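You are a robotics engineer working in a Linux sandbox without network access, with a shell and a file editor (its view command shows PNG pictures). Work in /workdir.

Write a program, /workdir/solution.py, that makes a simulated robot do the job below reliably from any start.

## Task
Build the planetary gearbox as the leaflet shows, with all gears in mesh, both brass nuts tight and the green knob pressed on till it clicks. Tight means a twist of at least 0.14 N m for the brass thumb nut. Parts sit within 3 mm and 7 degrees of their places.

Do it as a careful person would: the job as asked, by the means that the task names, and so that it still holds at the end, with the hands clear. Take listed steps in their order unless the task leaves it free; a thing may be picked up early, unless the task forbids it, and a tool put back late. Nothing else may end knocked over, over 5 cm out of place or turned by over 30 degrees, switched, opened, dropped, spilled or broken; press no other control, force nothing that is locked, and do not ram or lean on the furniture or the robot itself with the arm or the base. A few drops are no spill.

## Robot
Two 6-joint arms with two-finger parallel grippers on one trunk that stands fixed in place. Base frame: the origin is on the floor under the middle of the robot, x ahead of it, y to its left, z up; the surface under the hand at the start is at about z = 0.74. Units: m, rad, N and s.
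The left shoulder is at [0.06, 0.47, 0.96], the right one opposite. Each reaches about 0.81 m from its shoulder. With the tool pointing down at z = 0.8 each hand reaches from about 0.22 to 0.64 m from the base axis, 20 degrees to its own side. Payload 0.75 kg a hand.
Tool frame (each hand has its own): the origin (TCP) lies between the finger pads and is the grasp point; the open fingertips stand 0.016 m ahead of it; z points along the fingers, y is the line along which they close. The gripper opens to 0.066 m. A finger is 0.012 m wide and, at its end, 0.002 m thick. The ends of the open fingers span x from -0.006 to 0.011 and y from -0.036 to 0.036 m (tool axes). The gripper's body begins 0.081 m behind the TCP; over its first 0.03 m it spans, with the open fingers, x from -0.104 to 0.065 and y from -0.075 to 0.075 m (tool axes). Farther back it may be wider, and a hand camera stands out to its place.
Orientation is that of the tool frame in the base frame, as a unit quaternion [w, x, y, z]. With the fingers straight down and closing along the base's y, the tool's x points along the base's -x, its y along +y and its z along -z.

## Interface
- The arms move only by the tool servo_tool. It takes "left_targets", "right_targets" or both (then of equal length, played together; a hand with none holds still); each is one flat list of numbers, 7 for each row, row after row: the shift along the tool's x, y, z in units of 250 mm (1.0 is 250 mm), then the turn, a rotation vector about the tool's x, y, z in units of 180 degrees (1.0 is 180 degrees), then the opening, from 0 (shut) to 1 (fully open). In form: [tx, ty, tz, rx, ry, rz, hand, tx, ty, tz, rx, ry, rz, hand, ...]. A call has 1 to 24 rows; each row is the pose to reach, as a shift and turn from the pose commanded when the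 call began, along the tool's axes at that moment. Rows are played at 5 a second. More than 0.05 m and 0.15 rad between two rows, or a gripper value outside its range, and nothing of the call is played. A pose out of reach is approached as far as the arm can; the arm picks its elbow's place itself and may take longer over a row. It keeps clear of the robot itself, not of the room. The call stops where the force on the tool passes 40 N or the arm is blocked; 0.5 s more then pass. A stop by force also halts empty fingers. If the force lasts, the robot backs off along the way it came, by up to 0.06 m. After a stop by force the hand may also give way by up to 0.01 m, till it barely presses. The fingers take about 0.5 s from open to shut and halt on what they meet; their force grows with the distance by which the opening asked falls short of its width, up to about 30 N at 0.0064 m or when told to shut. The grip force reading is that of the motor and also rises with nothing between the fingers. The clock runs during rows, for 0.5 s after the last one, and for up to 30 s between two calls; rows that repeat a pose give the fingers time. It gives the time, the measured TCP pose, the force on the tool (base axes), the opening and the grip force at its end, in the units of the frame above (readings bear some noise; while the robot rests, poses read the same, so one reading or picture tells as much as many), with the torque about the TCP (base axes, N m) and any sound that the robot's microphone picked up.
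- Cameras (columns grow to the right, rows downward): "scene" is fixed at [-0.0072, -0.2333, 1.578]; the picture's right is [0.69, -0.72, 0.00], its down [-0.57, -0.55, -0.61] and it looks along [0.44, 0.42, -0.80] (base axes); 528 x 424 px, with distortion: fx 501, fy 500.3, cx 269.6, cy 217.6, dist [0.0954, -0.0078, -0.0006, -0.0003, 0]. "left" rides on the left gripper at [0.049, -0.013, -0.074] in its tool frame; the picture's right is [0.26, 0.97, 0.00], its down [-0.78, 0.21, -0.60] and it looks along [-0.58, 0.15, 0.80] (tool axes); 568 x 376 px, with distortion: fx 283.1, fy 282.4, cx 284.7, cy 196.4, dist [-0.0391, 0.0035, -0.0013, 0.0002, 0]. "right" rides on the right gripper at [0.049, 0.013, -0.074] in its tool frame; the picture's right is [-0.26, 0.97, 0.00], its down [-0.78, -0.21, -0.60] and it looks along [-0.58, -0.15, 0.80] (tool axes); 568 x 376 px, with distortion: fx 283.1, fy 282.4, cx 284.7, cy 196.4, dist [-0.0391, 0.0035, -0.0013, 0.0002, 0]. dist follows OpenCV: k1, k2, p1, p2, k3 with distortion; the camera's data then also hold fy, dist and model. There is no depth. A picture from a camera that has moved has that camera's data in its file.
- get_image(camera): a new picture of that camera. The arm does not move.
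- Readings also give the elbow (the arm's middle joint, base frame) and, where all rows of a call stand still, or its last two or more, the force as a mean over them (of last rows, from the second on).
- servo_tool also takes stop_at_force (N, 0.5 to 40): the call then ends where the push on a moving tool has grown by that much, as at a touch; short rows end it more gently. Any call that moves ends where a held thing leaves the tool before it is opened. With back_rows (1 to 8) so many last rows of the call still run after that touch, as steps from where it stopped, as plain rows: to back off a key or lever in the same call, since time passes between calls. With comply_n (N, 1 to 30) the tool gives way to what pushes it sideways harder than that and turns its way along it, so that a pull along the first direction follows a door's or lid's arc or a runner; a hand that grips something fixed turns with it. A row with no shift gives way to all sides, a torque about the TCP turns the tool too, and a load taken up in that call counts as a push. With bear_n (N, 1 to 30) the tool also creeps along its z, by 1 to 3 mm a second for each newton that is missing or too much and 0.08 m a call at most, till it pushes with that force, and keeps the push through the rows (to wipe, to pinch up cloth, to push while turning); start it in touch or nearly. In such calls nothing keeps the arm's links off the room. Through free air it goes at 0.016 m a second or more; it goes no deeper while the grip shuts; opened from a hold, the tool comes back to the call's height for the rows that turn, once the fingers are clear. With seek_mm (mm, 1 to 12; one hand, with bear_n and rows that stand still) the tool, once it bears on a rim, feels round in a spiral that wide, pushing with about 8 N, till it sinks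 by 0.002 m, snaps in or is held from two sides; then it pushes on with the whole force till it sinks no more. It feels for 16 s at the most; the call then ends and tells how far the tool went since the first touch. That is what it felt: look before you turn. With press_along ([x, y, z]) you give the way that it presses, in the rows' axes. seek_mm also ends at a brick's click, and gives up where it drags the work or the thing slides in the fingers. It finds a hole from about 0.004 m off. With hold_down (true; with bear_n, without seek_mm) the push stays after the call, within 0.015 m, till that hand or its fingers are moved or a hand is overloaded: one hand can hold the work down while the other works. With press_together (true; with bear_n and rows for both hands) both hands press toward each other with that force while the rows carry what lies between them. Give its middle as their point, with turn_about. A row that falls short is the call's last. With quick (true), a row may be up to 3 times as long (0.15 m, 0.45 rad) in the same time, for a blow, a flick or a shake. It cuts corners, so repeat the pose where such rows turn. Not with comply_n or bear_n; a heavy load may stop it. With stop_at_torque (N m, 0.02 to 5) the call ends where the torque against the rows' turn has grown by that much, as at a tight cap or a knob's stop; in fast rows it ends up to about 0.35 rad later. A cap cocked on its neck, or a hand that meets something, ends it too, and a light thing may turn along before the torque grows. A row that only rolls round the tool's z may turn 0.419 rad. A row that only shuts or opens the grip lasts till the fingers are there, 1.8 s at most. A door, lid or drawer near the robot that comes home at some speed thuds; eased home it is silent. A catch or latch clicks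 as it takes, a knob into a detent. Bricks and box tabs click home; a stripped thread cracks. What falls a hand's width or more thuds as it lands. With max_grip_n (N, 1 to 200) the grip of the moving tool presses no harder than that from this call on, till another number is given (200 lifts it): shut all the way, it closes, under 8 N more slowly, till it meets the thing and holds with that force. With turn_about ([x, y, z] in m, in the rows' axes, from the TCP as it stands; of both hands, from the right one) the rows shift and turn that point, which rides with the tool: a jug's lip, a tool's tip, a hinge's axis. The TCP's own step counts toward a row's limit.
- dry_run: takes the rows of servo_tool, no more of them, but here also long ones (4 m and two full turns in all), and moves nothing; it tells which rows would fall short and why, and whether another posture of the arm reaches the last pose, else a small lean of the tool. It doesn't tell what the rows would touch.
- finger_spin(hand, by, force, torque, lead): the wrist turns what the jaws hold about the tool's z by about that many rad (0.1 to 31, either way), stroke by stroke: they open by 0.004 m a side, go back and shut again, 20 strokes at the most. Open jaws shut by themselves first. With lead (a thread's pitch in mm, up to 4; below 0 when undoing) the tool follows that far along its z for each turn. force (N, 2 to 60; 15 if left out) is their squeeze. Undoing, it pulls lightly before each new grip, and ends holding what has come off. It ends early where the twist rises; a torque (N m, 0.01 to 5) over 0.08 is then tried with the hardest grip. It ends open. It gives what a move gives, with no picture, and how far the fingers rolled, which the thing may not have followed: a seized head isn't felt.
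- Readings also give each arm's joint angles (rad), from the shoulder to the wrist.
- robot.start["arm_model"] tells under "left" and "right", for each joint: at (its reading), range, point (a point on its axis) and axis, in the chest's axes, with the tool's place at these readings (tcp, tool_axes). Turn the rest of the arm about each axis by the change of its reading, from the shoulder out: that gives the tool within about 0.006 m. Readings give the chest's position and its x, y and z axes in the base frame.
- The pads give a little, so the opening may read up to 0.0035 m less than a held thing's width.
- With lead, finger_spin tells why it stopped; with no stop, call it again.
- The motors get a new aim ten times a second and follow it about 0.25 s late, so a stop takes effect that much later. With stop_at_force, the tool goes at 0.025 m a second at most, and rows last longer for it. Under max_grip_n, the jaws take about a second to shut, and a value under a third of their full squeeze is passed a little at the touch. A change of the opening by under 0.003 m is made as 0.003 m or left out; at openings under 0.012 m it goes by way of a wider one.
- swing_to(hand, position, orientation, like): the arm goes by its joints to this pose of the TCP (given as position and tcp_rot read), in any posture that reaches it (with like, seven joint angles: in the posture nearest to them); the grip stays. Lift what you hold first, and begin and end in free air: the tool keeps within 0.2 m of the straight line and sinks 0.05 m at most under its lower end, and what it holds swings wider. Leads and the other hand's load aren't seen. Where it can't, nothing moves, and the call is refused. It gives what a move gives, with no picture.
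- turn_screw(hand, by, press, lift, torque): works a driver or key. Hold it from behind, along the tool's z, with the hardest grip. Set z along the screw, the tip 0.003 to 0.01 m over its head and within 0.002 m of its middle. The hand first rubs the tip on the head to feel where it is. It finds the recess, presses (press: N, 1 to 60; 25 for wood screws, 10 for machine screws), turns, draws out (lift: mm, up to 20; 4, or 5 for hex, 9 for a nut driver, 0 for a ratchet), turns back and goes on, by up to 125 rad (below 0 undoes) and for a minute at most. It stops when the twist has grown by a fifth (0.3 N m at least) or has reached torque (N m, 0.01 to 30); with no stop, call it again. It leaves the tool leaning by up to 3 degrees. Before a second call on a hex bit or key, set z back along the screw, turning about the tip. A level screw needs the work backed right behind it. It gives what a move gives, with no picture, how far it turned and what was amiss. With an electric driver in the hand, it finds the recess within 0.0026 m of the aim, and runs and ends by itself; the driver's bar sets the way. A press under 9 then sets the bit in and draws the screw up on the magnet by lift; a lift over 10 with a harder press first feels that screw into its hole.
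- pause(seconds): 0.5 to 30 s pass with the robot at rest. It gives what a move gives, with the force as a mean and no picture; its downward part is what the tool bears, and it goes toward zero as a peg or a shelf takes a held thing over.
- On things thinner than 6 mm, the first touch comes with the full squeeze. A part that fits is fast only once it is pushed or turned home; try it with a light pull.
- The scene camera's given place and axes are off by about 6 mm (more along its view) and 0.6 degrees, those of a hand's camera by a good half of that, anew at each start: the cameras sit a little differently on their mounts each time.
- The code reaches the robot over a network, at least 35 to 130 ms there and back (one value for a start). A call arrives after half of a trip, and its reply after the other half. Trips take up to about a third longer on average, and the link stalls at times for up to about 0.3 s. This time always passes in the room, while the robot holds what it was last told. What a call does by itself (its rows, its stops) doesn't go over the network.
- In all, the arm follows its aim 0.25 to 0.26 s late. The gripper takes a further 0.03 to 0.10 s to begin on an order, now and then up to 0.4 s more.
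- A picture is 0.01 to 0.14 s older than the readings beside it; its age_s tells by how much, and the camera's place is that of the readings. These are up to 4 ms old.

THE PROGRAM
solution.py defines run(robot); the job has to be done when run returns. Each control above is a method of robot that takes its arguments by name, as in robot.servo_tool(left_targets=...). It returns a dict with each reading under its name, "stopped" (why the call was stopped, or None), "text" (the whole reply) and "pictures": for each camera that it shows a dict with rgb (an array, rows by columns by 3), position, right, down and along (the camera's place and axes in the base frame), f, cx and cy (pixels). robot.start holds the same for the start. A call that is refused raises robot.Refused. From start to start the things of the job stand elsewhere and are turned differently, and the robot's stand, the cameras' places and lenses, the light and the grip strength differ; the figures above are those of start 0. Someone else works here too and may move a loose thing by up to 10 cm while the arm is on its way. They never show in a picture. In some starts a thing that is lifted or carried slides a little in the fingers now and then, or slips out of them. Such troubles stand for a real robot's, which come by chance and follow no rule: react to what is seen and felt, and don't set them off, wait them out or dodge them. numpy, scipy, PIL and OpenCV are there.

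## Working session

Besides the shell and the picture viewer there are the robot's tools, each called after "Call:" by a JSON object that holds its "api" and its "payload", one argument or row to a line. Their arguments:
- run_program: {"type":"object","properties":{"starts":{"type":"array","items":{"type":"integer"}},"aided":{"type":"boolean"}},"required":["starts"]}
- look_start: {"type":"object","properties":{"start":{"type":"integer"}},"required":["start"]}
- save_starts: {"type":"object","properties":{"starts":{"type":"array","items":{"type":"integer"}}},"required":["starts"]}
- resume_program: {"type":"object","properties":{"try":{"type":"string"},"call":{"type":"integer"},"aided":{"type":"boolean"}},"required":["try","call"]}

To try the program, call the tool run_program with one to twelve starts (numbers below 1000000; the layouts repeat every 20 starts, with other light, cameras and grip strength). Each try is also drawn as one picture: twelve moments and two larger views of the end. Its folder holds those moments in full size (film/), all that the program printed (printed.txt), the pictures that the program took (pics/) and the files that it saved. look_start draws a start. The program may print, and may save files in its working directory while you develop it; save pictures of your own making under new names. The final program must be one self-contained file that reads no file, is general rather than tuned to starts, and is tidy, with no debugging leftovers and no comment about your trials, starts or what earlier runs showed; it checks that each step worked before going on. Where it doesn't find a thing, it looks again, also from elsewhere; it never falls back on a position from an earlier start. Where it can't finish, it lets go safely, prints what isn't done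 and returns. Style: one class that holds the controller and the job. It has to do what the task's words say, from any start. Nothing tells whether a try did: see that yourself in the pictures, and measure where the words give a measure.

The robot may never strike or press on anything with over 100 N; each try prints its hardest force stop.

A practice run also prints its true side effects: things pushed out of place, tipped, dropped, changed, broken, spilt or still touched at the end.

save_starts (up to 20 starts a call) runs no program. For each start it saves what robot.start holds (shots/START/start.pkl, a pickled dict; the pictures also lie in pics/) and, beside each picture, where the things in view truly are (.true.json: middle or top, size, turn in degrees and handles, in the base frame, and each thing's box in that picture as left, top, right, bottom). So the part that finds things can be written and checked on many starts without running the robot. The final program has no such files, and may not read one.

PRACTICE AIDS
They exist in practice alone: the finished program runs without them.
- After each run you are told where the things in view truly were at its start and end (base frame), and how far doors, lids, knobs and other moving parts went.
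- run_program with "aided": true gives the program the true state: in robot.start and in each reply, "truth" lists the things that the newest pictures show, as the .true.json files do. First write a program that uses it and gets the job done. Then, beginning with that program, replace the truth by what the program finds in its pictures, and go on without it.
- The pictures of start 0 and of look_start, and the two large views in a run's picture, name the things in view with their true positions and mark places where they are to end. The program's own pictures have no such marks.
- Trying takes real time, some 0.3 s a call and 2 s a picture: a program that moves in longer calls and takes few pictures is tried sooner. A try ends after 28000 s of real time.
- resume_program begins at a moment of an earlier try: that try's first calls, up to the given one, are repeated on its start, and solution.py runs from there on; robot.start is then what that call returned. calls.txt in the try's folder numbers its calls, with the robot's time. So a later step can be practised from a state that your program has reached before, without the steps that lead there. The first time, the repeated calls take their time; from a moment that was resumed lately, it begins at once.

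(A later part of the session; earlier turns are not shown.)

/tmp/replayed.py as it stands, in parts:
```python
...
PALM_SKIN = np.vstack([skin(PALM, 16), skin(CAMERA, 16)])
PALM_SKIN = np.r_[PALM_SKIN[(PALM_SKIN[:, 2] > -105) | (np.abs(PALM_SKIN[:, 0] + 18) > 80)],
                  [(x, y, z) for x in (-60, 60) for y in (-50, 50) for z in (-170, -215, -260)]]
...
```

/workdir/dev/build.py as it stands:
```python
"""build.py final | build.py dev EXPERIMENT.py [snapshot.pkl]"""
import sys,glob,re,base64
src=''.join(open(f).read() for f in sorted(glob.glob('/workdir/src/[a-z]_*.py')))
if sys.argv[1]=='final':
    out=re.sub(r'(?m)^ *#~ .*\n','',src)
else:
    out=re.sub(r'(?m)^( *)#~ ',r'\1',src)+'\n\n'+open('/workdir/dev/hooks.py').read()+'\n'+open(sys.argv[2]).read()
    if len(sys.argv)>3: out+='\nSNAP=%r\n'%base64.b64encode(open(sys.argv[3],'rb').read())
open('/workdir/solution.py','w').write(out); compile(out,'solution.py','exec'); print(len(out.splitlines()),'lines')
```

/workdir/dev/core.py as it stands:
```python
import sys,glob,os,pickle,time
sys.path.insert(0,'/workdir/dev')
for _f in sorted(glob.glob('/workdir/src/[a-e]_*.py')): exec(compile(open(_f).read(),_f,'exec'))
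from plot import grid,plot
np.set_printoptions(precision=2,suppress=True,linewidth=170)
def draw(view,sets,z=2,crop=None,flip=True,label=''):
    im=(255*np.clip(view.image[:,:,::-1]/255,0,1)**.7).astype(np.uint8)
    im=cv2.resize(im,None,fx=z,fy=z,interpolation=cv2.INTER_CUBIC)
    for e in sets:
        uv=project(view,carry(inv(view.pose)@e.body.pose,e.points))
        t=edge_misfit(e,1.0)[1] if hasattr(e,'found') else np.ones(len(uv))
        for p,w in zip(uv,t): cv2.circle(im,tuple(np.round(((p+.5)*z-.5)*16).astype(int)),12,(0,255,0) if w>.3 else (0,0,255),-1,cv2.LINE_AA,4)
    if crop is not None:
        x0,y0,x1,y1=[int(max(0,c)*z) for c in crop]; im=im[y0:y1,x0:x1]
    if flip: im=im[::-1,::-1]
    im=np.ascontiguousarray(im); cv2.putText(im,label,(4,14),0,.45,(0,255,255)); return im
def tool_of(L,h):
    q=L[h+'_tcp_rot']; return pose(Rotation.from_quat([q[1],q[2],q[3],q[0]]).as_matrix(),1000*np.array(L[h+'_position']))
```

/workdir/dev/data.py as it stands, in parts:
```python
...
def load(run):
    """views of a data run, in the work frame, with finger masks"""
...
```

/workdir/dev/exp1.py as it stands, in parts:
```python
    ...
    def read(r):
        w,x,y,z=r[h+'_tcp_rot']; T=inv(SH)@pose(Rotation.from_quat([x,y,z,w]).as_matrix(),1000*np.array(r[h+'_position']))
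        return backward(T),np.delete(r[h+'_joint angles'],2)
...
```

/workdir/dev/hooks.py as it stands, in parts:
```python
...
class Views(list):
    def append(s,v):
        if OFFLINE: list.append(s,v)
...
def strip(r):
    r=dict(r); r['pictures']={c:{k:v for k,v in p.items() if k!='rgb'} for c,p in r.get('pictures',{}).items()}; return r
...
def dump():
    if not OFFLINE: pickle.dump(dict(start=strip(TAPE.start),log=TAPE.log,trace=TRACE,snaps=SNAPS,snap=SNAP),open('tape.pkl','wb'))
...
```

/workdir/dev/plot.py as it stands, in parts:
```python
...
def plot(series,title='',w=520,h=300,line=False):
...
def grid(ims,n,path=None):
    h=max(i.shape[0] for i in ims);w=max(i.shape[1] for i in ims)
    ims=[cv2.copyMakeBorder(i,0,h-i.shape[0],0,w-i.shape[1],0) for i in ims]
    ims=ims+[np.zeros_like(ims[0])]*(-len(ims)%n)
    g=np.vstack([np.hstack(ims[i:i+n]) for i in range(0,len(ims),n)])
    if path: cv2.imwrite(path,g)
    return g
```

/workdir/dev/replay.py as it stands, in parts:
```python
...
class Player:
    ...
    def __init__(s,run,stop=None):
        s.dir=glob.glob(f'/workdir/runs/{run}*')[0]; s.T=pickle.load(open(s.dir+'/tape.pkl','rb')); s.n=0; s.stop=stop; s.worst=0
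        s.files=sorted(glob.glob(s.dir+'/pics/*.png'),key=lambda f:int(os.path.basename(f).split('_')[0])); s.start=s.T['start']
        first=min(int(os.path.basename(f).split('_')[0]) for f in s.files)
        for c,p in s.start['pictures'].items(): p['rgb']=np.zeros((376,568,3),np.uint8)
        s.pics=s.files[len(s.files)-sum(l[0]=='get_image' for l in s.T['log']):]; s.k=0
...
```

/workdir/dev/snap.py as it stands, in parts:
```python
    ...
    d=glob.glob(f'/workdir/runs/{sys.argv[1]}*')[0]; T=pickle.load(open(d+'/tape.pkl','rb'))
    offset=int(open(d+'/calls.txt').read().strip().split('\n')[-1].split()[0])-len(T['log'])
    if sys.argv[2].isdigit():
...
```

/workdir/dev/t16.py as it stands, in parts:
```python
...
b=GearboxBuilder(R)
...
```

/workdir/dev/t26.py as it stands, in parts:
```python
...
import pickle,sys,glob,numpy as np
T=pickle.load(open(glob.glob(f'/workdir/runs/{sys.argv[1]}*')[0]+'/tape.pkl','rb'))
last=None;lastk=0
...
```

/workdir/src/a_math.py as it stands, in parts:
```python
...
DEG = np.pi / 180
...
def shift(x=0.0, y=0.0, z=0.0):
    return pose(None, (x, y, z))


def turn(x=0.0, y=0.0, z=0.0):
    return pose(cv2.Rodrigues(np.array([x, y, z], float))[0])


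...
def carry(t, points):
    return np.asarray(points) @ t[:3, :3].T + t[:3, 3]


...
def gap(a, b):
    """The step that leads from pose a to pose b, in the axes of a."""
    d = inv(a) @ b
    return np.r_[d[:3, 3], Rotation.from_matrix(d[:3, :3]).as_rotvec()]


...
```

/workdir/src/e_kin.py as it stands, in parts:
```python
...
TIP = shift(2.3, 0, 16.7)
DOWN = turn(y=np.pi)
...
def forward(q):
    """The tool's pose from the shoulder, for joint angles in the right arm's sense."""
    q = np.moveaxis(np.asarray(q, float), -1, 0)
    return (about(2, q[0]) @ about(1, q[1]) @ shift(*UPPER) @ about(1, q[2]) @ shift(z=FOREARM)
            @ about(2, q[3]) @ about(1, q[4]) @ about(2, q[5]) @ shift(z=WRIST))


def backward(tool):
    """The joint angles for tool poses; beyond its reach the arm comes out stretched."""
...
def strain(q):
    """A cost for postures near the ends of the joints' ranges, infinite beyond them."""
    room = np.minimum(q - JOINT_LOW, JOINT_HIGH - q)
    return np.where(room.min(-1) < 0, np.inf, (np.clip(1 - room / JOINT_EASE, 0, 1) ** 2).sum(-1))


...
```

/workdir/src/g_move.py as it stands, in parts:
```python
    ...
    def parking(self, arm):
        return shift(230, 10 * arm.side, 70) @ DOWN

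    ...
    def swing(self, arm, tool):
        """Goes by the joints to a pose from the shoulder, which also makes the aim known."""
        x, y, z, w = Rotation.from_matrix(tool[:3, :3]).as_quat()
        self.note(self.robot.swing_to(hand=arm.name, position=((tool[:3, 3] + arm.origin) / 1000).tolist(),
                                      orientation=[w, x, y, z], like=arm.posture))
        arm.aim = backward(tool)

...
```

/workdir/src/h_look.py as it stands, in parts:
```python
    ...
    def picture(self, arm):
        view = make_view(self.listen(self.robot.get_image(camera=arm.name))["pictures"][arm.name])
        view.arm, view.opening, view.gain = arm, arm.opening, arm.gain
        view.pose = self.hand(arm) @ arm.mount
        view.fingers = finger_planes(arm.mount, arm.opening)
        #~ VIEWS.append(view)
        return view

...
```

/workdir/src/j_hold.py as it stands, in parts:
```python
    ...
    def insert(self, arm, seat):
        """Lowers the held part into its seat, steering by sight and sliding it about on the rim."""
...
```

View /workdir/v/a.png

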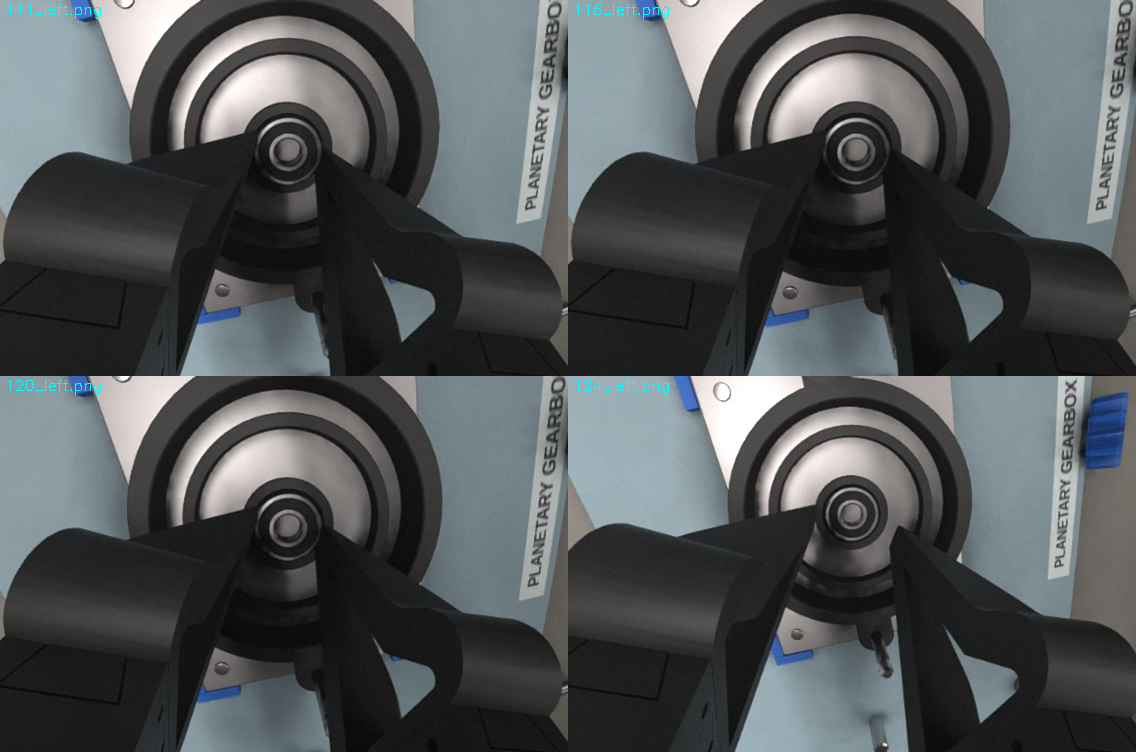

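```bash
cd /workdir; python - <<'E'
import pickle,numpy as np,glob
T=pickle.load(open('/workdir/runs/033_start103/tape.pkl','rb'))
for k in (58,62,86,88): print([l for l in T['log'][k-1][2]['text'].split('\n') if 'reach' in l][0][:700])
for f in sorted(glob.glob('/workdir/runs/*/tape.pkl')):
    T=pickle.load(open(f,'rb')); n=[k+1 for k,l in enumerate(T['log']) if not isinstance(l[2],str) and 'meet the rob' in l[2].get('text','')]
    if n: print(f.split('/')[-2],n[:12],[T['log'][n[0]-1][2].get(s+'_joint angles') for s in ('left','right')])
E
cat runs/033_start106/printed.txt | tail -12; ls runs/033_start106/film; cat summ.txt | head -30 | cut -c1-220
```

```text
left hand out of reach, approached as far as the arm can: row 8 (row 8: the arm would meet the robot's body; short by 0.007 m and 0.105 rad)
left hand out of reach, approached as far as the arm can: row 9 (row 9: the arm would meet the robot's body; short by 0.005 m and 0.0 rad)
left hand out of reach, approached as far as the arm can: row 12 (row 12: the arm would meet the robot's body; short by 0.002 m and 0.122 rad)
left hand out of reach, approached as far as the arm can: row 9 (row 9: the arm would meet the robot's body; short by 0.002 m and 0.052 rad)
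033_start103 [58, 60, 62, 63, 78, 79, 86, 88, 90, 95, 96, 97] [[1.08, 0.351, 0.0, 2.182, -0.749, 0.742, -1.407], [-0.031, -0.422, 0.0, 2.087, -0.075, 1.51, -0.066]]
Trying again: the fingers did not close on the carrier as planned.
Trying again: the axle is not seen in its place.
Trying again: a planet's teeth are in the ring's way.
Trying again: the cover slipped out of the fingers.
Trying again: the fingers did not close on the nut.
Trying again: the fingers did not close on the nut.
Trying again: the fingers did not close on the nut.
Trying again: the fingers did not close on the nut.
Trying again: the fingers did not close on the nut.
Giving up: the nut is not on its stud.
Not done: nut, knob.
calls 1363 cpu 274
00_0s.png
01_45s.png
02_128s.png
03_265s.png
04_410s.png
05_638s.png
06_883s.png
07_1092s.png
08_1352s.png
09_1850s.png
10_2275s.png
11_2664s.png
== 0 [0.364, 0.3291, 1.0814] [0.3532, -0.0168, 0.9629] [-0.0001, -0.0001, 0.96] [-0.0072 -0.2333  1.578 ] {'scene': ((424, 528, 3), 501.0), 'right': ((376, 568, 3), 283.1), 'left': ((376, 568, 3), 283.1)}
  black ball bearing       [0.417, 0.338, 0.756] loc -0.168 -0.063 yaw -141.0 tilt 0 [0.752, 0.76] [0.026, 0.026, 0.008]
  black gearbox housing    [0.48, 0.17, 0.779] loc 0.000 0.000 yaw -90.0 tilt 0 [0.752, 0.806] [0.15, 0.112, 0.054]
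  brass thumb nut          [0.336, 0.219, 0.746] loc -0.049 -0.144 yaw 175.0 tilt 0 [0.74, 0.753] [0.02, 0.02, 0.013]
  brass thumb nut          [0.352, -0.02, 0.758] loc 0.190 -0.128 yaw -16.0 tilt 0 [0.752, 0.765] [0.02, 0.02, 0.013]
  gearbox kit board        [0.48, 0.17, 0.75] loc 0.000 0.000 yaw -90.0 tilt 0 [0.74, 0.761] [0.64, 0.26, 0.021]
  green drive knob         [0.359, -0.086, 0.759] loc 0.256 -0.121 yaw -1.0 tilt 0 [0.752, 0.766] [0.032, 0.032, 0.014]
  grey ring gear           [0.542, 0.365, 0.759] loc -0.195 0.062 yaw -90.0 tilt 0 [0.752, 0.766] [0.143, 0.108, 0.014]
  orange planet gear       [0.333, 0.175, 0.753] loc -0.005 -0.147 yaw 175.0 tilt 22 [0.739, 0.766] [0.035, 0.035, 0.014]
  orange planet gear       [0.445, -0.005, 0.759] loc 0.175 -0.035 yaw -90.0 tilt 0 [0.752, 0.766] [0.035, 0.035, 0.014]
  orange planet gear       [0.445, -0.06, 0.759] loc 0.230 -0.035 yaw -90.0 tilt 0 [0.752, 0.766] [0.035, 0.035, 0.014]
  steel planet axle        [0.465, 0.373, 0.764] loc -0.203 -0.015 yaw -114.0 tilt 0 [0.752, 0.776] [0.01, 0.01, 0.024]
  steel planet axle        [0.354, 0.391, 0.764] loc -0.221 -0.126 yaw 77.0 tilt 0 [0.752, 0.776] [0.01, 0.01, 0.024]
  steel planet axle        [0.489, 0.478, 0.764] loc -0.308 0.009 yaw -87.0 tilt 0 [0.752, 0.776] [0.01, 0.01, 0.024]
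  teal planet carrier      [0.385, 0.493, 0.753] loc -0.323 -0.095 yaw -149.0 tilt 16 [0.732, 0.773] [0.07, 0.063, 0.017]
  white gearbox cover      [0.565, -0.018, 0.758] loc 0.188 0.085 yaw -117.0 tilt 0 [0.752, 0.765] [0.143, 0.108, 0.013]
  yellow sun gear          [0.441, -0.171, 0.762] loc 0.341 -0.039 yaw -170.0 tilt 30 [0.731, 0.792] [0.035, 0.035, 0.046]
== 1 [0.2813, 0.07, 1.0463] [0.3123, -0.1667, 1.0636] [0.0, -0.0, 0.9599] [0.1998 0.6618 1.8632] {'scene': ((424, 528, 3), 567.8), 'right': ((376, 568, 3), 283.1), 'left': ((376, 568, 3), 283.1)}
  black ball bearing       [0.539, 0.304, 0.744] loc -0.334 -0.041 yaw -107.0 tilt 0 [0.74, 0.748] [0.026, 0.026, 0.008]
  black gearbox housing    [0.58, -0.03, 0.779] loc 0.000 0.000 yaw -90.0 tilt 0 [0.752, 0.806] [0.15, 0.112, 0.054]
  brass thumb nut          [0.411, -0.056, 0.746] loc 0.026 -0.169 yaw 10.0 tilt 180 [0.74, 0.753] [0.02, 0.02, 0.013]
  brass thumb nut          [0.436, -0.247, 0.749] loc 0.217 -0.144 yaw -2.0 tilt 51 [0.737, 0.761] [0.02, 0.02, 0.013]
  gearbox kit board        [0.58, -0.03, 0.75] loc 0.000 0.000 yaw -90.0 tilt 0 [0.74, 0.761] [0.64, 0.26, 0.021]
  green drive knob         [0.434, -0.338, 0.753] loc 0.308 -0.146 yaw 147.0 tilt 24 [0.738, 0.768] [0.032, 0.032, 0.014]
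  grey ring gear           [0.634, 0.188, 0.759] loc -0.218 0.054 yaw 83.0 tilt 0 [0.752, 0.766] [0.143, 0.108, 0.014]
  orange planet gear       [0.459, -0.164, 0.759] loc 0.134 -0.121 yaw -11.0 tilt 0 [0.752, 0.766] [0.035, 0.035, 0.014]
  orange planet gear       [0.531, -0.195, 0.759] loc 0.165 -0.049 yaw -70.0 tilt 0 [0.752, 0.766] [0.035, 0.035, 0.014]
  orange planet gear       [0.542, -0.273, 0.759] loc 0.243 -0.038 yaw 85.0 tilt 0 [0.752, 0.766] [0.035, 0.035, 0.014]
  steel planet axle        [0.53, 0.09, 0.764] loc -0.120 -0.050 yaw -21.0 tilt 0 [0.752, 0.776] [0.01, 0.01, 0.024]
  steel planet axle        [0.426, -0.009, 0.745] loc -0.021 -0.154 yaw -88.0 tilt 90 [0.739, 0.751] [0.01, 0.01, 0.024]
```

```bash
cd /workdir; cat > dev/pic.py <<'E'
"""pic.py RUN CALL,CALL [cols] [x0,y0,x1,y1]: the pictures taken at or after these calls of the tape"""
import sys,glob,os,cv2,numpy as np,pickle
sys.path.insert(0,'/workdir/dev')
from plot import grid
d=glob.glob(f'/workdir/runs/{sys.argv[1]}*')[0]; F=sorted(glob.glob(d+'/pics/*.png'),key=lambda f:int(os.path.basename(f).split('_')[0]))
C=[int(l.split()[0]) for l in open(d+'/calls.txt') if 'get_image' in l]; F=F[len(F)-len(C):]
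off=0
if os.path.exists(d+'/tape.pkl'):
    T=pickle.load(open(d+'/tape.pkl','rb'))
    if T.get('snap'): off=int(open(d+'/calls.txt').read().strip().split('\n')[-1].split()[0])-len(T['log'])
I=[]
for c in sys.argv[2].split(','):
    k=next(k for k,n in enumerate(C) if n>=int(c)+off); im=cv2.imread(F[k])
    if len(sys.argv)>4: x0,y0,x1,y1=map(int,sys.argv[4].split(',')); im=cv2.resize(im[y0:y1,x0:x1],None,fx=2,fy=2,interpolation=cv2.INTER_CUBIC)
    cv2.putText(im,str(C[k]-off),(4,14),0,.5,(0,255,255)); I.append(im)
grid(I,int(sys.argv[3]) if len(sys.argv)>3 else 2,'/workdir/v/a.png')
E
python dev/pic.py 033_start102 111,115,119,121 2 160,40,420,240
```

```text
(no output)
```

View /workdir/v/a.png

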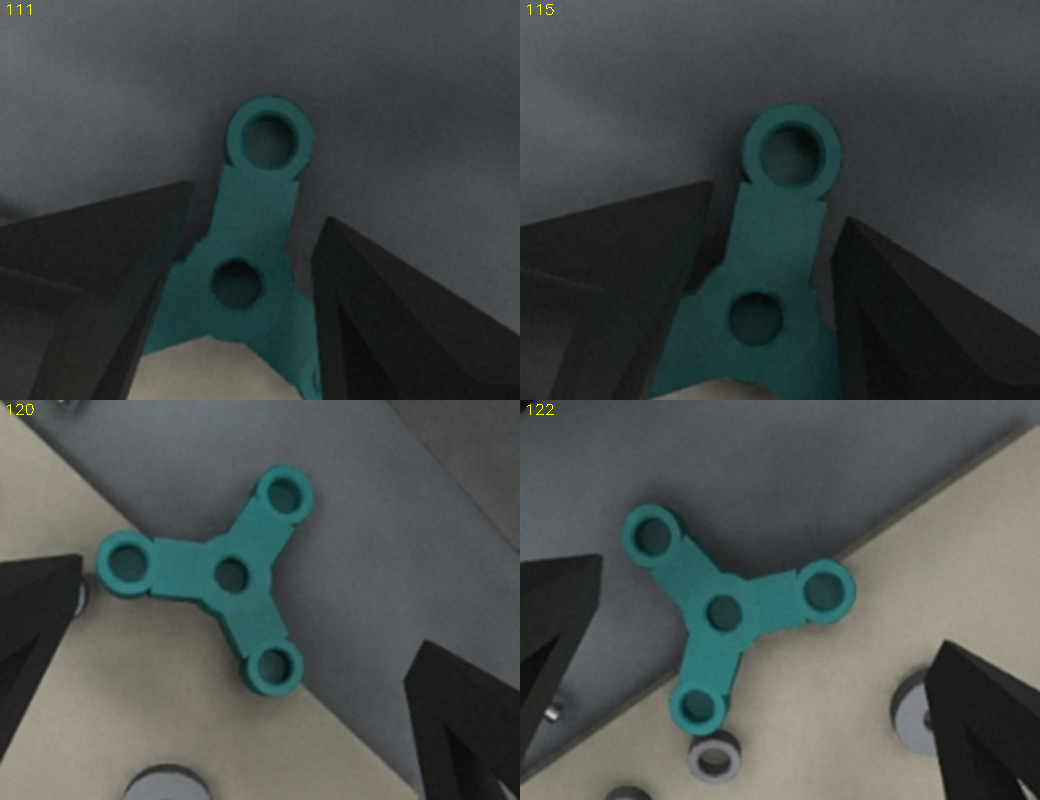

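```bash
cd /workdir; cat src/e_hand.py | head -60; sed -n '60,115p' src/b_shape.py; python - <<'E'
import cv2,sys
sys.path.insert(0,'/workdir/dev')
from plot import grid
import glob
F=sorted(glob.glob('/workdir/runs/033_start106/film/*.png'))
I=[cv2.imread(f) for f in F]; print(I[0].shape)
I=[cv2.resize(I[k],None,fx=380/I[0].shape[1],fy=380/I[0].shape[1],interpolation=cv2.INTER_AREA) for k in (0,2,4,6,7,8,9,10,11)]
grid(I,3,'/workdir/v/a.png')
E
```

```text
# ---------------------------------------------------------------- the hand

# The hand frame has the tool's axes and its origin midway between the fingertips.
WIDE = 66.0
PADS = shift(z=1.5)  # the fingers touch things this much beyond where they are seen to end
FINGER = (
    [(x, y, 0) for x in (-4.8, 4.8) for y in (-0.2, 2.2)]
    + [(-38, 9.3, -88), (-38, 38, -88), (17, 6.2, -57), (16.3, 28, -57)],
    [(x, y, z) for x, z in ((19, -56), (24, -61), (25, -68), (23, -73), (16, -77), (14, -95),
                            (-20, -95), (0, -56)) for y in (-0.108 * z, 26)],
)
PALM = [(x, y, z) for x in (-104, 68) for y in (-75, 75) for z in (-97, -130)]
CAMERA = [(x, y, z) for x, z in ((32, -76), (70, -104)) for y in (-36, 36)] + [(32, 0, -104)]


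def finger_planes(mount, opening):
    """The fingers as convex bodies in the frame of a camera with this pose in the hand."""
    return [ConvexHull(carry(inv(PADS @ mount), (np.array(piece) + [0, opening / 2, 0]) * [1, side, 1])).equations
            for piece in FINGER for side in SIDES]


def finger_lines(opening, camera_y):
    """Points on the fingers' straight edges that a hand camera sees against the work.

    Each row holds the place, the edge's direction and a place inside the finger.
    """
    front, back = (4.75, -0.3, 0), (-4.75, -0.3, 0)
    rows = []
    for side in SIDES:
        lines = [((4.75, 2.1, 0), (17, 29.5, -61), 0.06, 0.55, 16)]
        if opening / 2 > side * camera_y + 6:
            lines += [(front, back, 0.2, 0.8, 5), (back, (-27.7, 6.2, -61), 0.05, 0.9, 16)]
        elif opening / 2 < side * camera_y - 2:
            lines += [(front, (17, 6.2, -61), 0.06, 0.4, 16)]
        for a, b, first, last, count in lines:
            a, b, core = ((np.array(p) + [0, opening / 2, 0]) * [1, side, 1] for p in (a, b, (3, 4, -26)))
            rows += [np.r_[a + t * (b - a), unit(b - a), core] for t in np.linspace(first, last, count)]
    return np.array(rows)


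def fit_mount(views, mount):
    """The camera's pose in the hand, from where the fingers' edges lie in its pictures."""
    moved = np.zeros(6)
    prior = np.diag(np.array([4, 4, 5, 0.006, 0.006, 0.006]) ** -2)
    for reach in (36, 26, 18, 12, 6, 6, 3, 3, 3):
        info, pull = prior.copy(), -prior @ moved
        back = inv(PADS @ mount @ step(moved))
        for view in views:
            rows = finger_lines(view.opening, mount[1, 3])
            points = carry(back, rows[:, :3])
            uv = project(view, points)
            normal = unit(project(view, carry(back, rows[:, :3] + 0.1 * rows[:, 3:6])) - uv)[:, ::-1] * [1, -1]
            normal *= np.sign(((uv - project(view, carry(back, rows[:, 6:]))) * normal).sum(1))[:, None]
            steps = np.arange(-reach - 1, reach + 1.01, 0.25)
            line = sample(view.image, uv[:, None] + normal[:, None] * steps[:, None]).mean(2)
            dark = 0.5 * np.median(view.image) + 12
            rise = (line[:, 8:] - line[:, :-8]) * (line[:, :-8] < dark)
            off = steps[4:-4][rise.argmax(1)]
            trust = (rise.max(1) > 0.35 * dark) * inside(view, uv) / (1 + (off / (0.35 * reach)) ** 2)
            slopes = -pixel_slopes(view, points, normal)
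    edges = []
    for index, (outline, z0, z1, paint, bevel) in enumerate(layers):
        sides = np.roll(outline, -1, 0) - outline
        outward = np.c_[unit(sides)[:, ::-1] * ([1, -1] if paint else [-1, 1]), np.zeros(len(sides))]
        shape.walls.append(Record(corners=outline, outward=outward, z0=z0 + bevel, z1=z1 - bevel,
                                  index=index))
        counts = np.maximum(1, np.round(np.linalg.norm(sides, axis=1) / spacing).astype(int))
        side = np.repeat(np.arange(len(sides)), counts)
        along = np.concatenate([(np.arange(n) + 0.5) / n for n in counts])
        flat, normal = outline[side] + sides[side] * along[:, None], outward[side]
        for level, z in enumerate((z0, z1)):
            points = np.c_[flat, np.full(len(flat), z)]
            probes = [points + normal * a + UP * b for a in (-0.45, 0.45) for b in (-0.1, 0.1)]
            full = np.array([filled(shape, probe) for probe in probes])
            inner, outer = (paints.take(cell_of(*probes[k].T[:2])) for k in (0, 2))
            keep = (full.sum(0) % 2 == 1) | (full[0] & full[2] & ~full[1] & (inner != outer))
            cap = np.where(full[0] ^ full[2], 1.0, -1.0)[:, None] * UP
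            cut = (full.sum(0) == 1)[:, None] * bevel
            edges.append(np.c_[points, np.cross(UP, normal), normal, cap, cut,
                               np.full(len(flat), 3 * index + level)][keep])
    shape.edges = np.vstack(edges)
    shape.middle = (lo + hi) / 2
    return shape


def surface_points(shape):
    """Points a millimetre apart all over a shape."""
    grid = np.stack(np.meshgrid(*(np.linspace(a, b, int(b - a) + 1) for a, b in zip(shape.lo, shape.hi))), -1)
    full = filled(shape, grid, 0.01)
    return grid[full & ~binary_erosion(full)]


def outline_points(shape, eye):
    """Points on the edges and wall silhouettes that an eye (in the shape's frame) may see.

    Each row holds the place, the edge's direction, the width of its bevel and its number.
    """
    e = shape.edges
    view = unit(eye - e[:, :3])
    wall, cap = (e[:, 6:9] * view).sum(1), (e[:, 9:12] * view).sum(1)
    on_wall = np.where((wall > 0) & (cap > 0), 0.5, np.abs(cap) > np.abs(wall))
    places = e[:, :3] - e[:, 12:13] * (e[:, 9:12] * on_wall[:, None] + e[:, 6:9] * (1 - on_wall[:, None]))
    rows = [np.c_[places, e[:, 3:6], e[:, 12:]]]
    for w in shape.walls:
        levels = np.arange(w.z0 + 0.5, w.z1 - 0.4, 0.8)
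        facing = ((eye[:2] - w.corners) * w.outward[:, :2]).sum(1) > 0
        at = np.flatnonzero(facing != np.roll(facing, 1))
        if len(levels) and len(at):
            k = np.repeat(at, len(levels))
            normal = unit(w.outward[k] + w.outward[k - 1])
            points = np.c_[w.corners[k], np.tile(levels, len(at))]
            keep = filled(shape, points - 0.4 * normal) & ~filled(shape, points + 0.5 * normal)
            rows.append(np.c_[points, np.tile([*UP, 0, 3 * w.index + 2], (len(k), 1))][keep])
    return np.vstack(rows)


(400, 640, 3)
```

View /workdir/v/a.png

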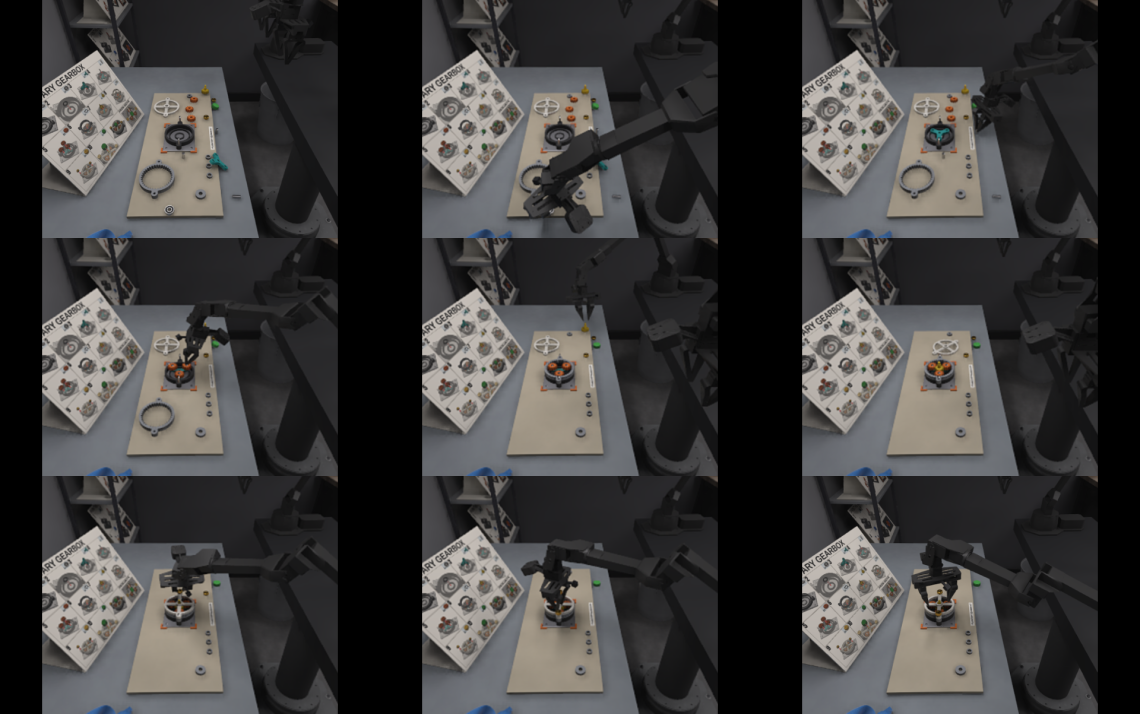

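```bash
cd /workdir; sed -n '66,96p' src/e_hand.py; sed -n '1,45p' src/b_shape.py | grep -n "def \|\"\"\""; grep -n "def " src/a_math.py
```

```text
def thinned(points, spacing):
    return points[np.unique(np.round(points / spacing) @ [1, 1e3, 1e6], return_index=True)[1]]


def skin(corners, spacing):
    """Points all over a convex body."""
    corners = np.array(corners, float)
    t = np.linspace(0, 1, 90)
    u, v = (a.ravel() for a in np.meshgrid(t, t))
    weights = np.c_[u, v, 1 - u - v][u + v <= 1]
    faces = [weights @ corners[face] for face in ConvexHull(corners).simplices]
    return thinned(np.vstack([corners] + faces), spacing)


TIP_SKIN = skin(FINGER[0], 2.6)
TIP_SKIN = TIP_SKIN[TIP_SKIN[:, 2] > -30]
FINGER_SKIN = np.vstack([skin(piece, 11) for piece in FINGER])
FINGER_SKIN = FINGER_SKIN[FINGER_SKIN[:, 2] <= -30]
PALM_SKIN = np.vstack([skin(PALM, 16), skin(CAMERA, 16)])
PALM_SKIN = np.r_[PALM_SKIN[(PALM_SKIN[:, 2] > -105) | (np.abs(PALM_SKIN[:, 0] + 18) > 80)],
                  [(x, y, z) for x in (-60, 60) for y in (-50, 50) for z in (-170, -215, -260)]]


def hand_skin(opening):
    """Points on the fingertips, and points on the rest of the hand."""
    tips, fingers = (np.vstack([(points + [0, opening / 2, 0]) * [1, side, 1] for side in SIDES])
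                     for points in (TIP_SKIN, FINGER_SKIN))
    return tips, np.vstack([fingers, PALM_SKIN])


3:def disc(radius, x=0.0, y=0.0):
8:def box(x0, x1, y0, y1):
12:def spun(outline, angle):
16:def cogs(count, flank):
17:    """An outline with a lobe on the x axis; flank lists (radius, half width), inside first."""
23:def filled(shape, points, margin=0.0):
24:    """Which points (in the shape's frame) lie in it; the margin thickens it along z."""
30:def make_shape(layers, cell=0.25, spacing=0.8):
31:    """A solid of prisms (outline, z0, z1, paint, bevel); the paint None cuts the prism away.
34:    """
41:    def cell_of(x, y):
21:def unit(v):
25:def wrap(angle, period=2 * np.pi):
29:def beyond(v, size):
34:def pose(rotation=None, place=(0, 0, 0)):
42:def shift(x=0.0, y=0.0, z=0.0):
46:def turn(x=0.0, y=0.0, z=0.0):
50:def inv(t):
54:def carry(t, points):
58:def step(v):
63:def gap(a, b):
69:def lifted(t, height):
73:def tilt(t):
77:def heading(t):
```

```bash
cd /workdir; for s in 104 109; do grep get_image runs/033_start$s/calls.txt | awk '{printf "%s ",$1}' | cut -c1-900; echo; done; python dev/pic.py 033_start104 170,200,230,260,290,320,350,380,410 3 160,40,400,230 && python - <<'E'
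import cv2
im=cv2.imread('/workdir/v/a.png'); cv2.imwrite('/workdir/v/a.png',cv2.resize(im,None,fx=.75,fy=.75,interpolation=cv2.INTER_AREA))
E
```

```text
3 7 9 11 13 15 17 19 21 23 25 27 33 35 37 39 41 43 45 47 49 51 53 55 57 61 63 67 70 75 77 79 81 83 85 87 89 91 93 97 100 103 105 107 110 112 118 121 124 126 128 130 132 134 136 138 140 144 149 152 155 157 162 165 167 169 171 173 175 177 179 181 185 187 189 191 193 197 200 202 204 206 208 210 212 214 216 218 220 222 224 226 228 230 232 234 236 238 240 242 244 246 248 250 252 254 256 258 260 262 264 266 268 270 272 274 276 278 280 282 284 286 288 290 292 294 296 298 300 304 307 310 314 316 320 323 325 327 329 331 333 335 337 339 341 343 345 349 352 355 357 359 361 363 366 369 371 373 375 377 379 381 383 385 387 389 391 395 397 399 401 403 405 407 412 414 416 418 420 422 424 429 431 433 435 437 439 441 444 446 448 450 454 456 458 460 462 464 466 471 473 475 477 479 481 483 488 490 492 494 496 498 500 505 507 509 511 513 515 517 520 522 524 526 530 532 534 536 538 540 542 547 549 551 553 555

3 7 9 11 13 15 17 19 21 23 25 27 33 35 37 39 41 43 45 47 49 51 53 55 57 59 61 64 66 71 74 76 78 80 82 84 86 88 90 92 94 96 98 102 104 106 108 110 115 118 121 123 125 127 129 131 133 135 137 139 143 145 147 149 151 156 159 162 164 166 168 170 172 174 176 180 183 185 187 189 191 193 197 200 203 205 207 209 211 213 215 217 221 223 225 227 229 231 233 235 237 239 241 243 245 247 251 253 255 257 259 261 263 266 268 270 272 274 276 278 281 283 285 287 289 291 293 297 299 302 304 306 308 310 312 314 316 318 321 323 325 327 329 331 333 335 338 341 343 345 347 349 351 353 356 358 360 362 364 366 368 372 374 377 379 381 383 385 387 389 391 393 397 399 401 403 405 407 409 
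```

View /workdir/v/a.png

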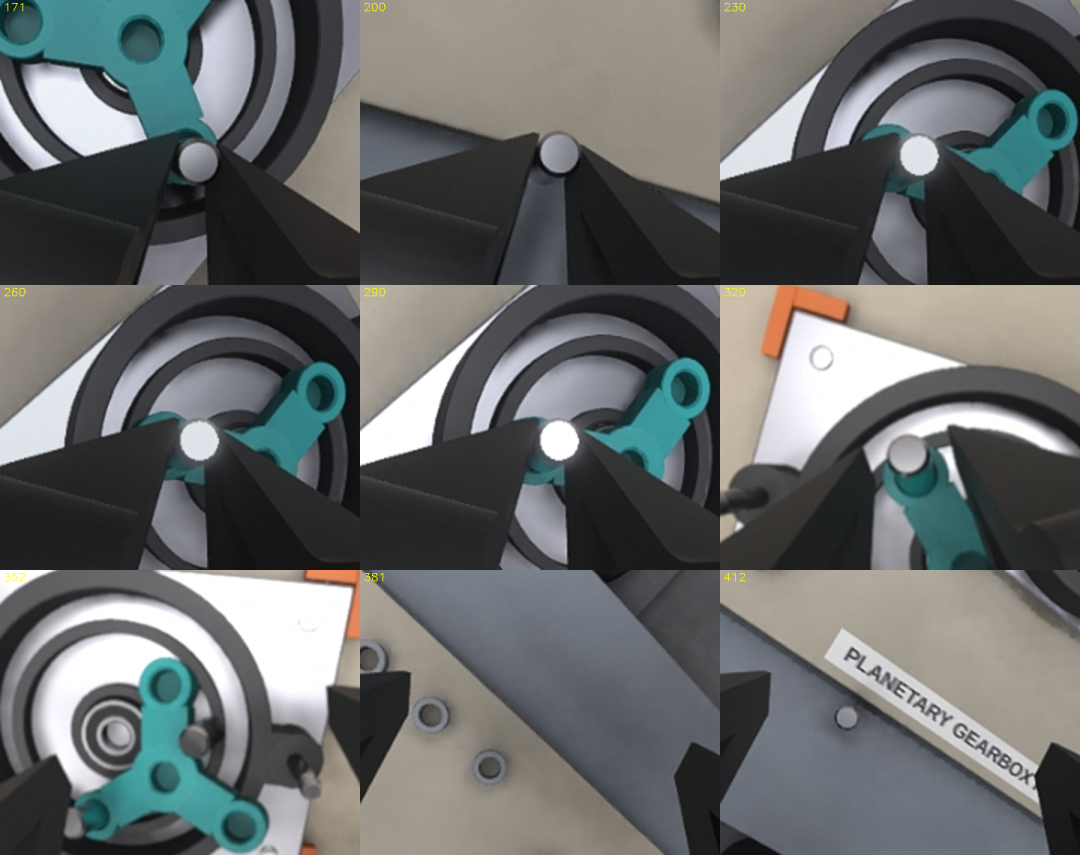

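```bash
cd /workdir; cat > dev/e_body.py <<'E'
def experiment(b):
    rng=np.random.default_rng(1); out=[]
    for arm in b.arms: b.swing(arm,b.parking(arm))
    arm=b.arms[0]; origin=forward(arm.aim)
    while len(out)<330:
        p=np.array([rng.uniform(215,360),rng.uniform(-150,600),rng.uniform(745,900)])
        tool=shift(*(p-arm.origin))@turn(z=rng.uniform(0,6.28))@DOWN@turn(y=rng.uniform(-60,60)*DEG)
        q=backward(tool)
        if not np.isfinite(strain(q)) or np.abs(gap(forward(q),tool)).max()>.01: continue
        w=carry(tool,(0,0,-200))+arm.origin
        if w[0]>300: continue
        row=np.r_[gap(origin,tool)/np.repeat([250,np.pi],3),1]
        try: t=b.robot.dry_run(left_targets=row.tolist())['text']
        except b.robot.Refused as e: t=str(e)
        out.append((tool,q,t))
    pickle.dump(out,open('body.pkl','wb'))
E
python dev/build.py dev dev/e_body.py
```

```text
2199 lines
```

Call:
{"api": "run_program", "payload": {
  "starts": [103,101],
  "aided": true
}}

```text
start 103: the program ran to its end; ended at 27 s after 332 calls; force stops 0; side effects: none; picture: runs/034_start103/film.png
truly, at the start (base frame, m): black ball bearing middle [0.295, 0.188, 0.752], turned -175.0 degrees; teal planet carrier middle [0.341, 0.35, 0.76], turned 6.0 degrees; steel planet axle middle [0.369, 0.176, 0.764], turned 114.0 degrees; orange planet gear middle [0.285, 0.026, 0.753], turned -158.0 degrees; steel planet axle middle [0.387, 0.248, 0.764], turned 117.0 degrees; orange planet gear middle [0.395, -0.105, 0.759], turned -90.0 degrees; steel planet axle middle [0.374, 0.408, 0.752], turned -31.0 degrees; orange planet gear middle [0.28, -0.123, 0.747], turned -153.0 degrees; grey ring gear middle [0.511, 0.342, 0.759],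 turned 85.0 degrees; yellow sun gear middle [0.373, -0.276, 0.763], turned -112.0 degrees; white gearbox cover middle [0.492, -0.125, 0.758], turned -90.0 degrees; brass thumb nut middle [0.374, -0.042, 0.758], turned 99.0 degrees; brass thumb nut middle [0.342, -0.149, 0.758], turned -13.0 degrees; green drive knob middle [0.282, -0.203, 0.747], turned 146.0 degrees; black gearbox housing middle [0.43, 0.07, 0.779], turned -90.0 degrees; gearbox kit board middle [0.43, 0.07, 0.75], turned -90.0 degrees
truly, at the end (base frame, m): black ball bearing middle [0.295, 0.188, 0.752], turned -175.0 degrees; teal planet carrier middle [0.341, 0.35, 0.76], turned 6.0 degrees; steel planet axle middle [0.369, 0.176, 0.764], turned 114.0 degrees; orange planet gear middle [0.285, 0.026, 0.753], turned -158.0 degrees; steel planet axle middle [0.387, 0.248, 0.764], turned 117.0 degrees; orange planet gear middle [0.395, -0.105, 0.759], turned -90.0 degrees; steel planet axle middle [0.374, 0.408, 0.752], turned -31.0 degrees; orange planet gear middle [0.28, -0.123, 0.747], turned -153.0 degrees; grey ring gear middle [0.511, 0.342, 0.759], turned 85.0 degrees; yellow sun gear middle [0.373, -0.276, 0.763], turned -112.0 degrees; white gearbox cover middle [0.492, -0.125, 0.758], turned -90.0 degrees; brass thumb nut middle [0.374, -0.042, 0.758], turned 99.0 degrees; brass thumb nut middle [0.342, -0.149, 0.758], turned -13.0 degrees; green drive knob middle [0.282, -0.203, 0.747], turned 146.0 degrees; blue cloth middle [0.614, 0.515, 0.763], its own corners [[0.537, 0.538, 0.741], [0.544, 0.426, 0.747], [0.691, 0.549, 0.741], [0.598, 0.576, 0.758]], 21% lying open
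calls 332 cpu 2 MB 250

start 101: the program ran to its end; ended at 40 s after 332 calls; force stops 0; side effects: none; picture: runs/034_start101/film.png
truly, at the start (base frame, m): black ball bearing middle [0.539, 0.305, 0.744], turned -107.0 degrees; teal planet carrier middle [0.453, 0.267, 0.76], turned 88.0 degrees; steel planet axle middle [0.53, 0.09, 0.764], turned -21.0 degrees; orange planet gear middle [0.459, -0.164, 0.759], turned -11.0 degrees; steel planet axle middle [0.426, -0.009, 0.745], turned -88.0 degrees; orange planet gear middle [0.531, -0.195, 0.759], turned -70.0 degrees; steel planet axle middle [0.432, 0.041, 0.745], turned 91.0 degrees; orange planet gear middle [0.542, -0.273, 0.759], turned 85.0 degrees; grey ring gear middle [0.634, 0.188, 0.759], turned 83.0 degrees; yellow sun gear middle [0.507, -0.383, 0.763], turned -83.0 degrees; white gearbox cover middle [0.642, -0.225, 0.758], turned -90.0 degrees; brass thumb nut middle [0.411, -0.056, 0.746], turned 10.0 degrees; brass thumb nut middle [0.436, -0.247, 0.749], turned -2.0 degrees; green drive knob middle [0.434, -0.338, 0.753], turned 147.0 degrees; black gearbox housing middle [0.58, -0.03, 0.779], turned -90.0 degrees; gearbox kit board middle [0.58, -0.03, 0.75], turned -90.0 degrees
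truly, at the end (base frame, m): black ball bearing middle [0.539, 0.305, 0.744], turned -107.0 degrees; teal planet carrier middle [0.453, 0.267, 0.76], turned 88.0 degrees; steel planet axle middle [0.53, 0.09, 0.764], turned -21.0 degrees; orange planet gear middle [0.459, -0.164, 0.759], turned -11.0 degrees; steel planet axle middle [0.426, -0.009, 0.745], turned -88.0 degrees; orange planet gear middle [0.531, -0.195, 0.759], turned -70.0 degrees; steel planet axle middle [0.432, 0.041, 0.745], turned 91.0 degrees; orange planet gear middle [0.542, -0.273, 0.759], turned 85.0 degrees; grey ring gear middle [0.634, 0.188, 0.759], turned 83.0 degrees; yellow sun gear middle [0.507, -0.383, 0.763], turned -83.0 degrees; white gearbox cover middle [0.642, -0.225, 0.758], turned -90.0 degrees; brass thumb nut middle [0.411, -0.056, 0.746], turned 10.0 degrees; brass thumb nut middle [0.436, -0.247, 0.749], turned -2.0 degrees; green drive knob middle [0.434, -0.338, 0.753], turned 147.0 degrees
calls 332 cpu 2 MB 250
```

```bash
cd /workdir; cat > dev/t27.py <<'E'
from core import *
import pickle,collections,re
from plot import *
ims=[]
for s in (103,101):
    D=pickle.load(open(f'/workdir/runs/034_start{s}/body.pkl','rb'))
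    print(collections.Counter(re.sub(r'[-\d.]+','#',t)[:110] for _,_,t in D).most_common(6))
    bad=np.array(['body' in t for _,_,t in D]); T=np.array([d[0] for d in D]); T[:,:3,3]+=[60,470,960]
    W=np.array([carry(t,(0,0,-200)) for t in T]); H=T@TIP
    P=np.array([carry(h,PALM_SKIN[PALM_SKIN[:,2]>-135]) for h in H]); m=P[np.arange(len(P)),P[:,:,0].argmin(1)]
    ims+=[plot([(W[~bad,1],W[~bad,0]),(W[bad,1],W[bad,0])],'wrist y,x',400,300),plot([(W[~bad,2],W[~bad,0]),(W[bad,2],W[bad,0])],'wrist z,x',400,300),plot([(m[~bad,2],m[~bad,0]),(m[bad,2],m[bad,0])],'palm z,minx',400,300)]
grid(ims,3,'/workdir/v/a.png')
E
cd dev; python t27.py
```

```text
[('every row is in reach', 248), ("left hand would fall short: row # (row #: the arm would meet the robot's body; short by # m and # rad; no clea", 51), ('left hand would fall short: row # (row #: joint # at its end (# is at the shoulder); short by # m and # rad; a', 27), ('left hand would fall short: row # (row #: joint # at its end (# is at the shoulder); short by # m and # rad; n', 3), ("left hand would fall short: row # (row #: the arm can't take that pose from this posture; short by # m and # r", 1)]
[('every row is in reach', 248), ("left hand would fall short: row # (row #: the arm would meet the robot's body; short by # m and # rad; no clea", 51), ('left hand would fall short: row # (row #: joint # at its end (# is at the shoulder); short by # m and # rad; a', 27), ('left hand would fall short: row # (row #: joint # at its end (# is at the shoulder); short by # m and # rad; n', 3), ("left hand would fall short: row # (row #: the arm can't take that pose from this posture; short by # m and # r", 1)]
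```

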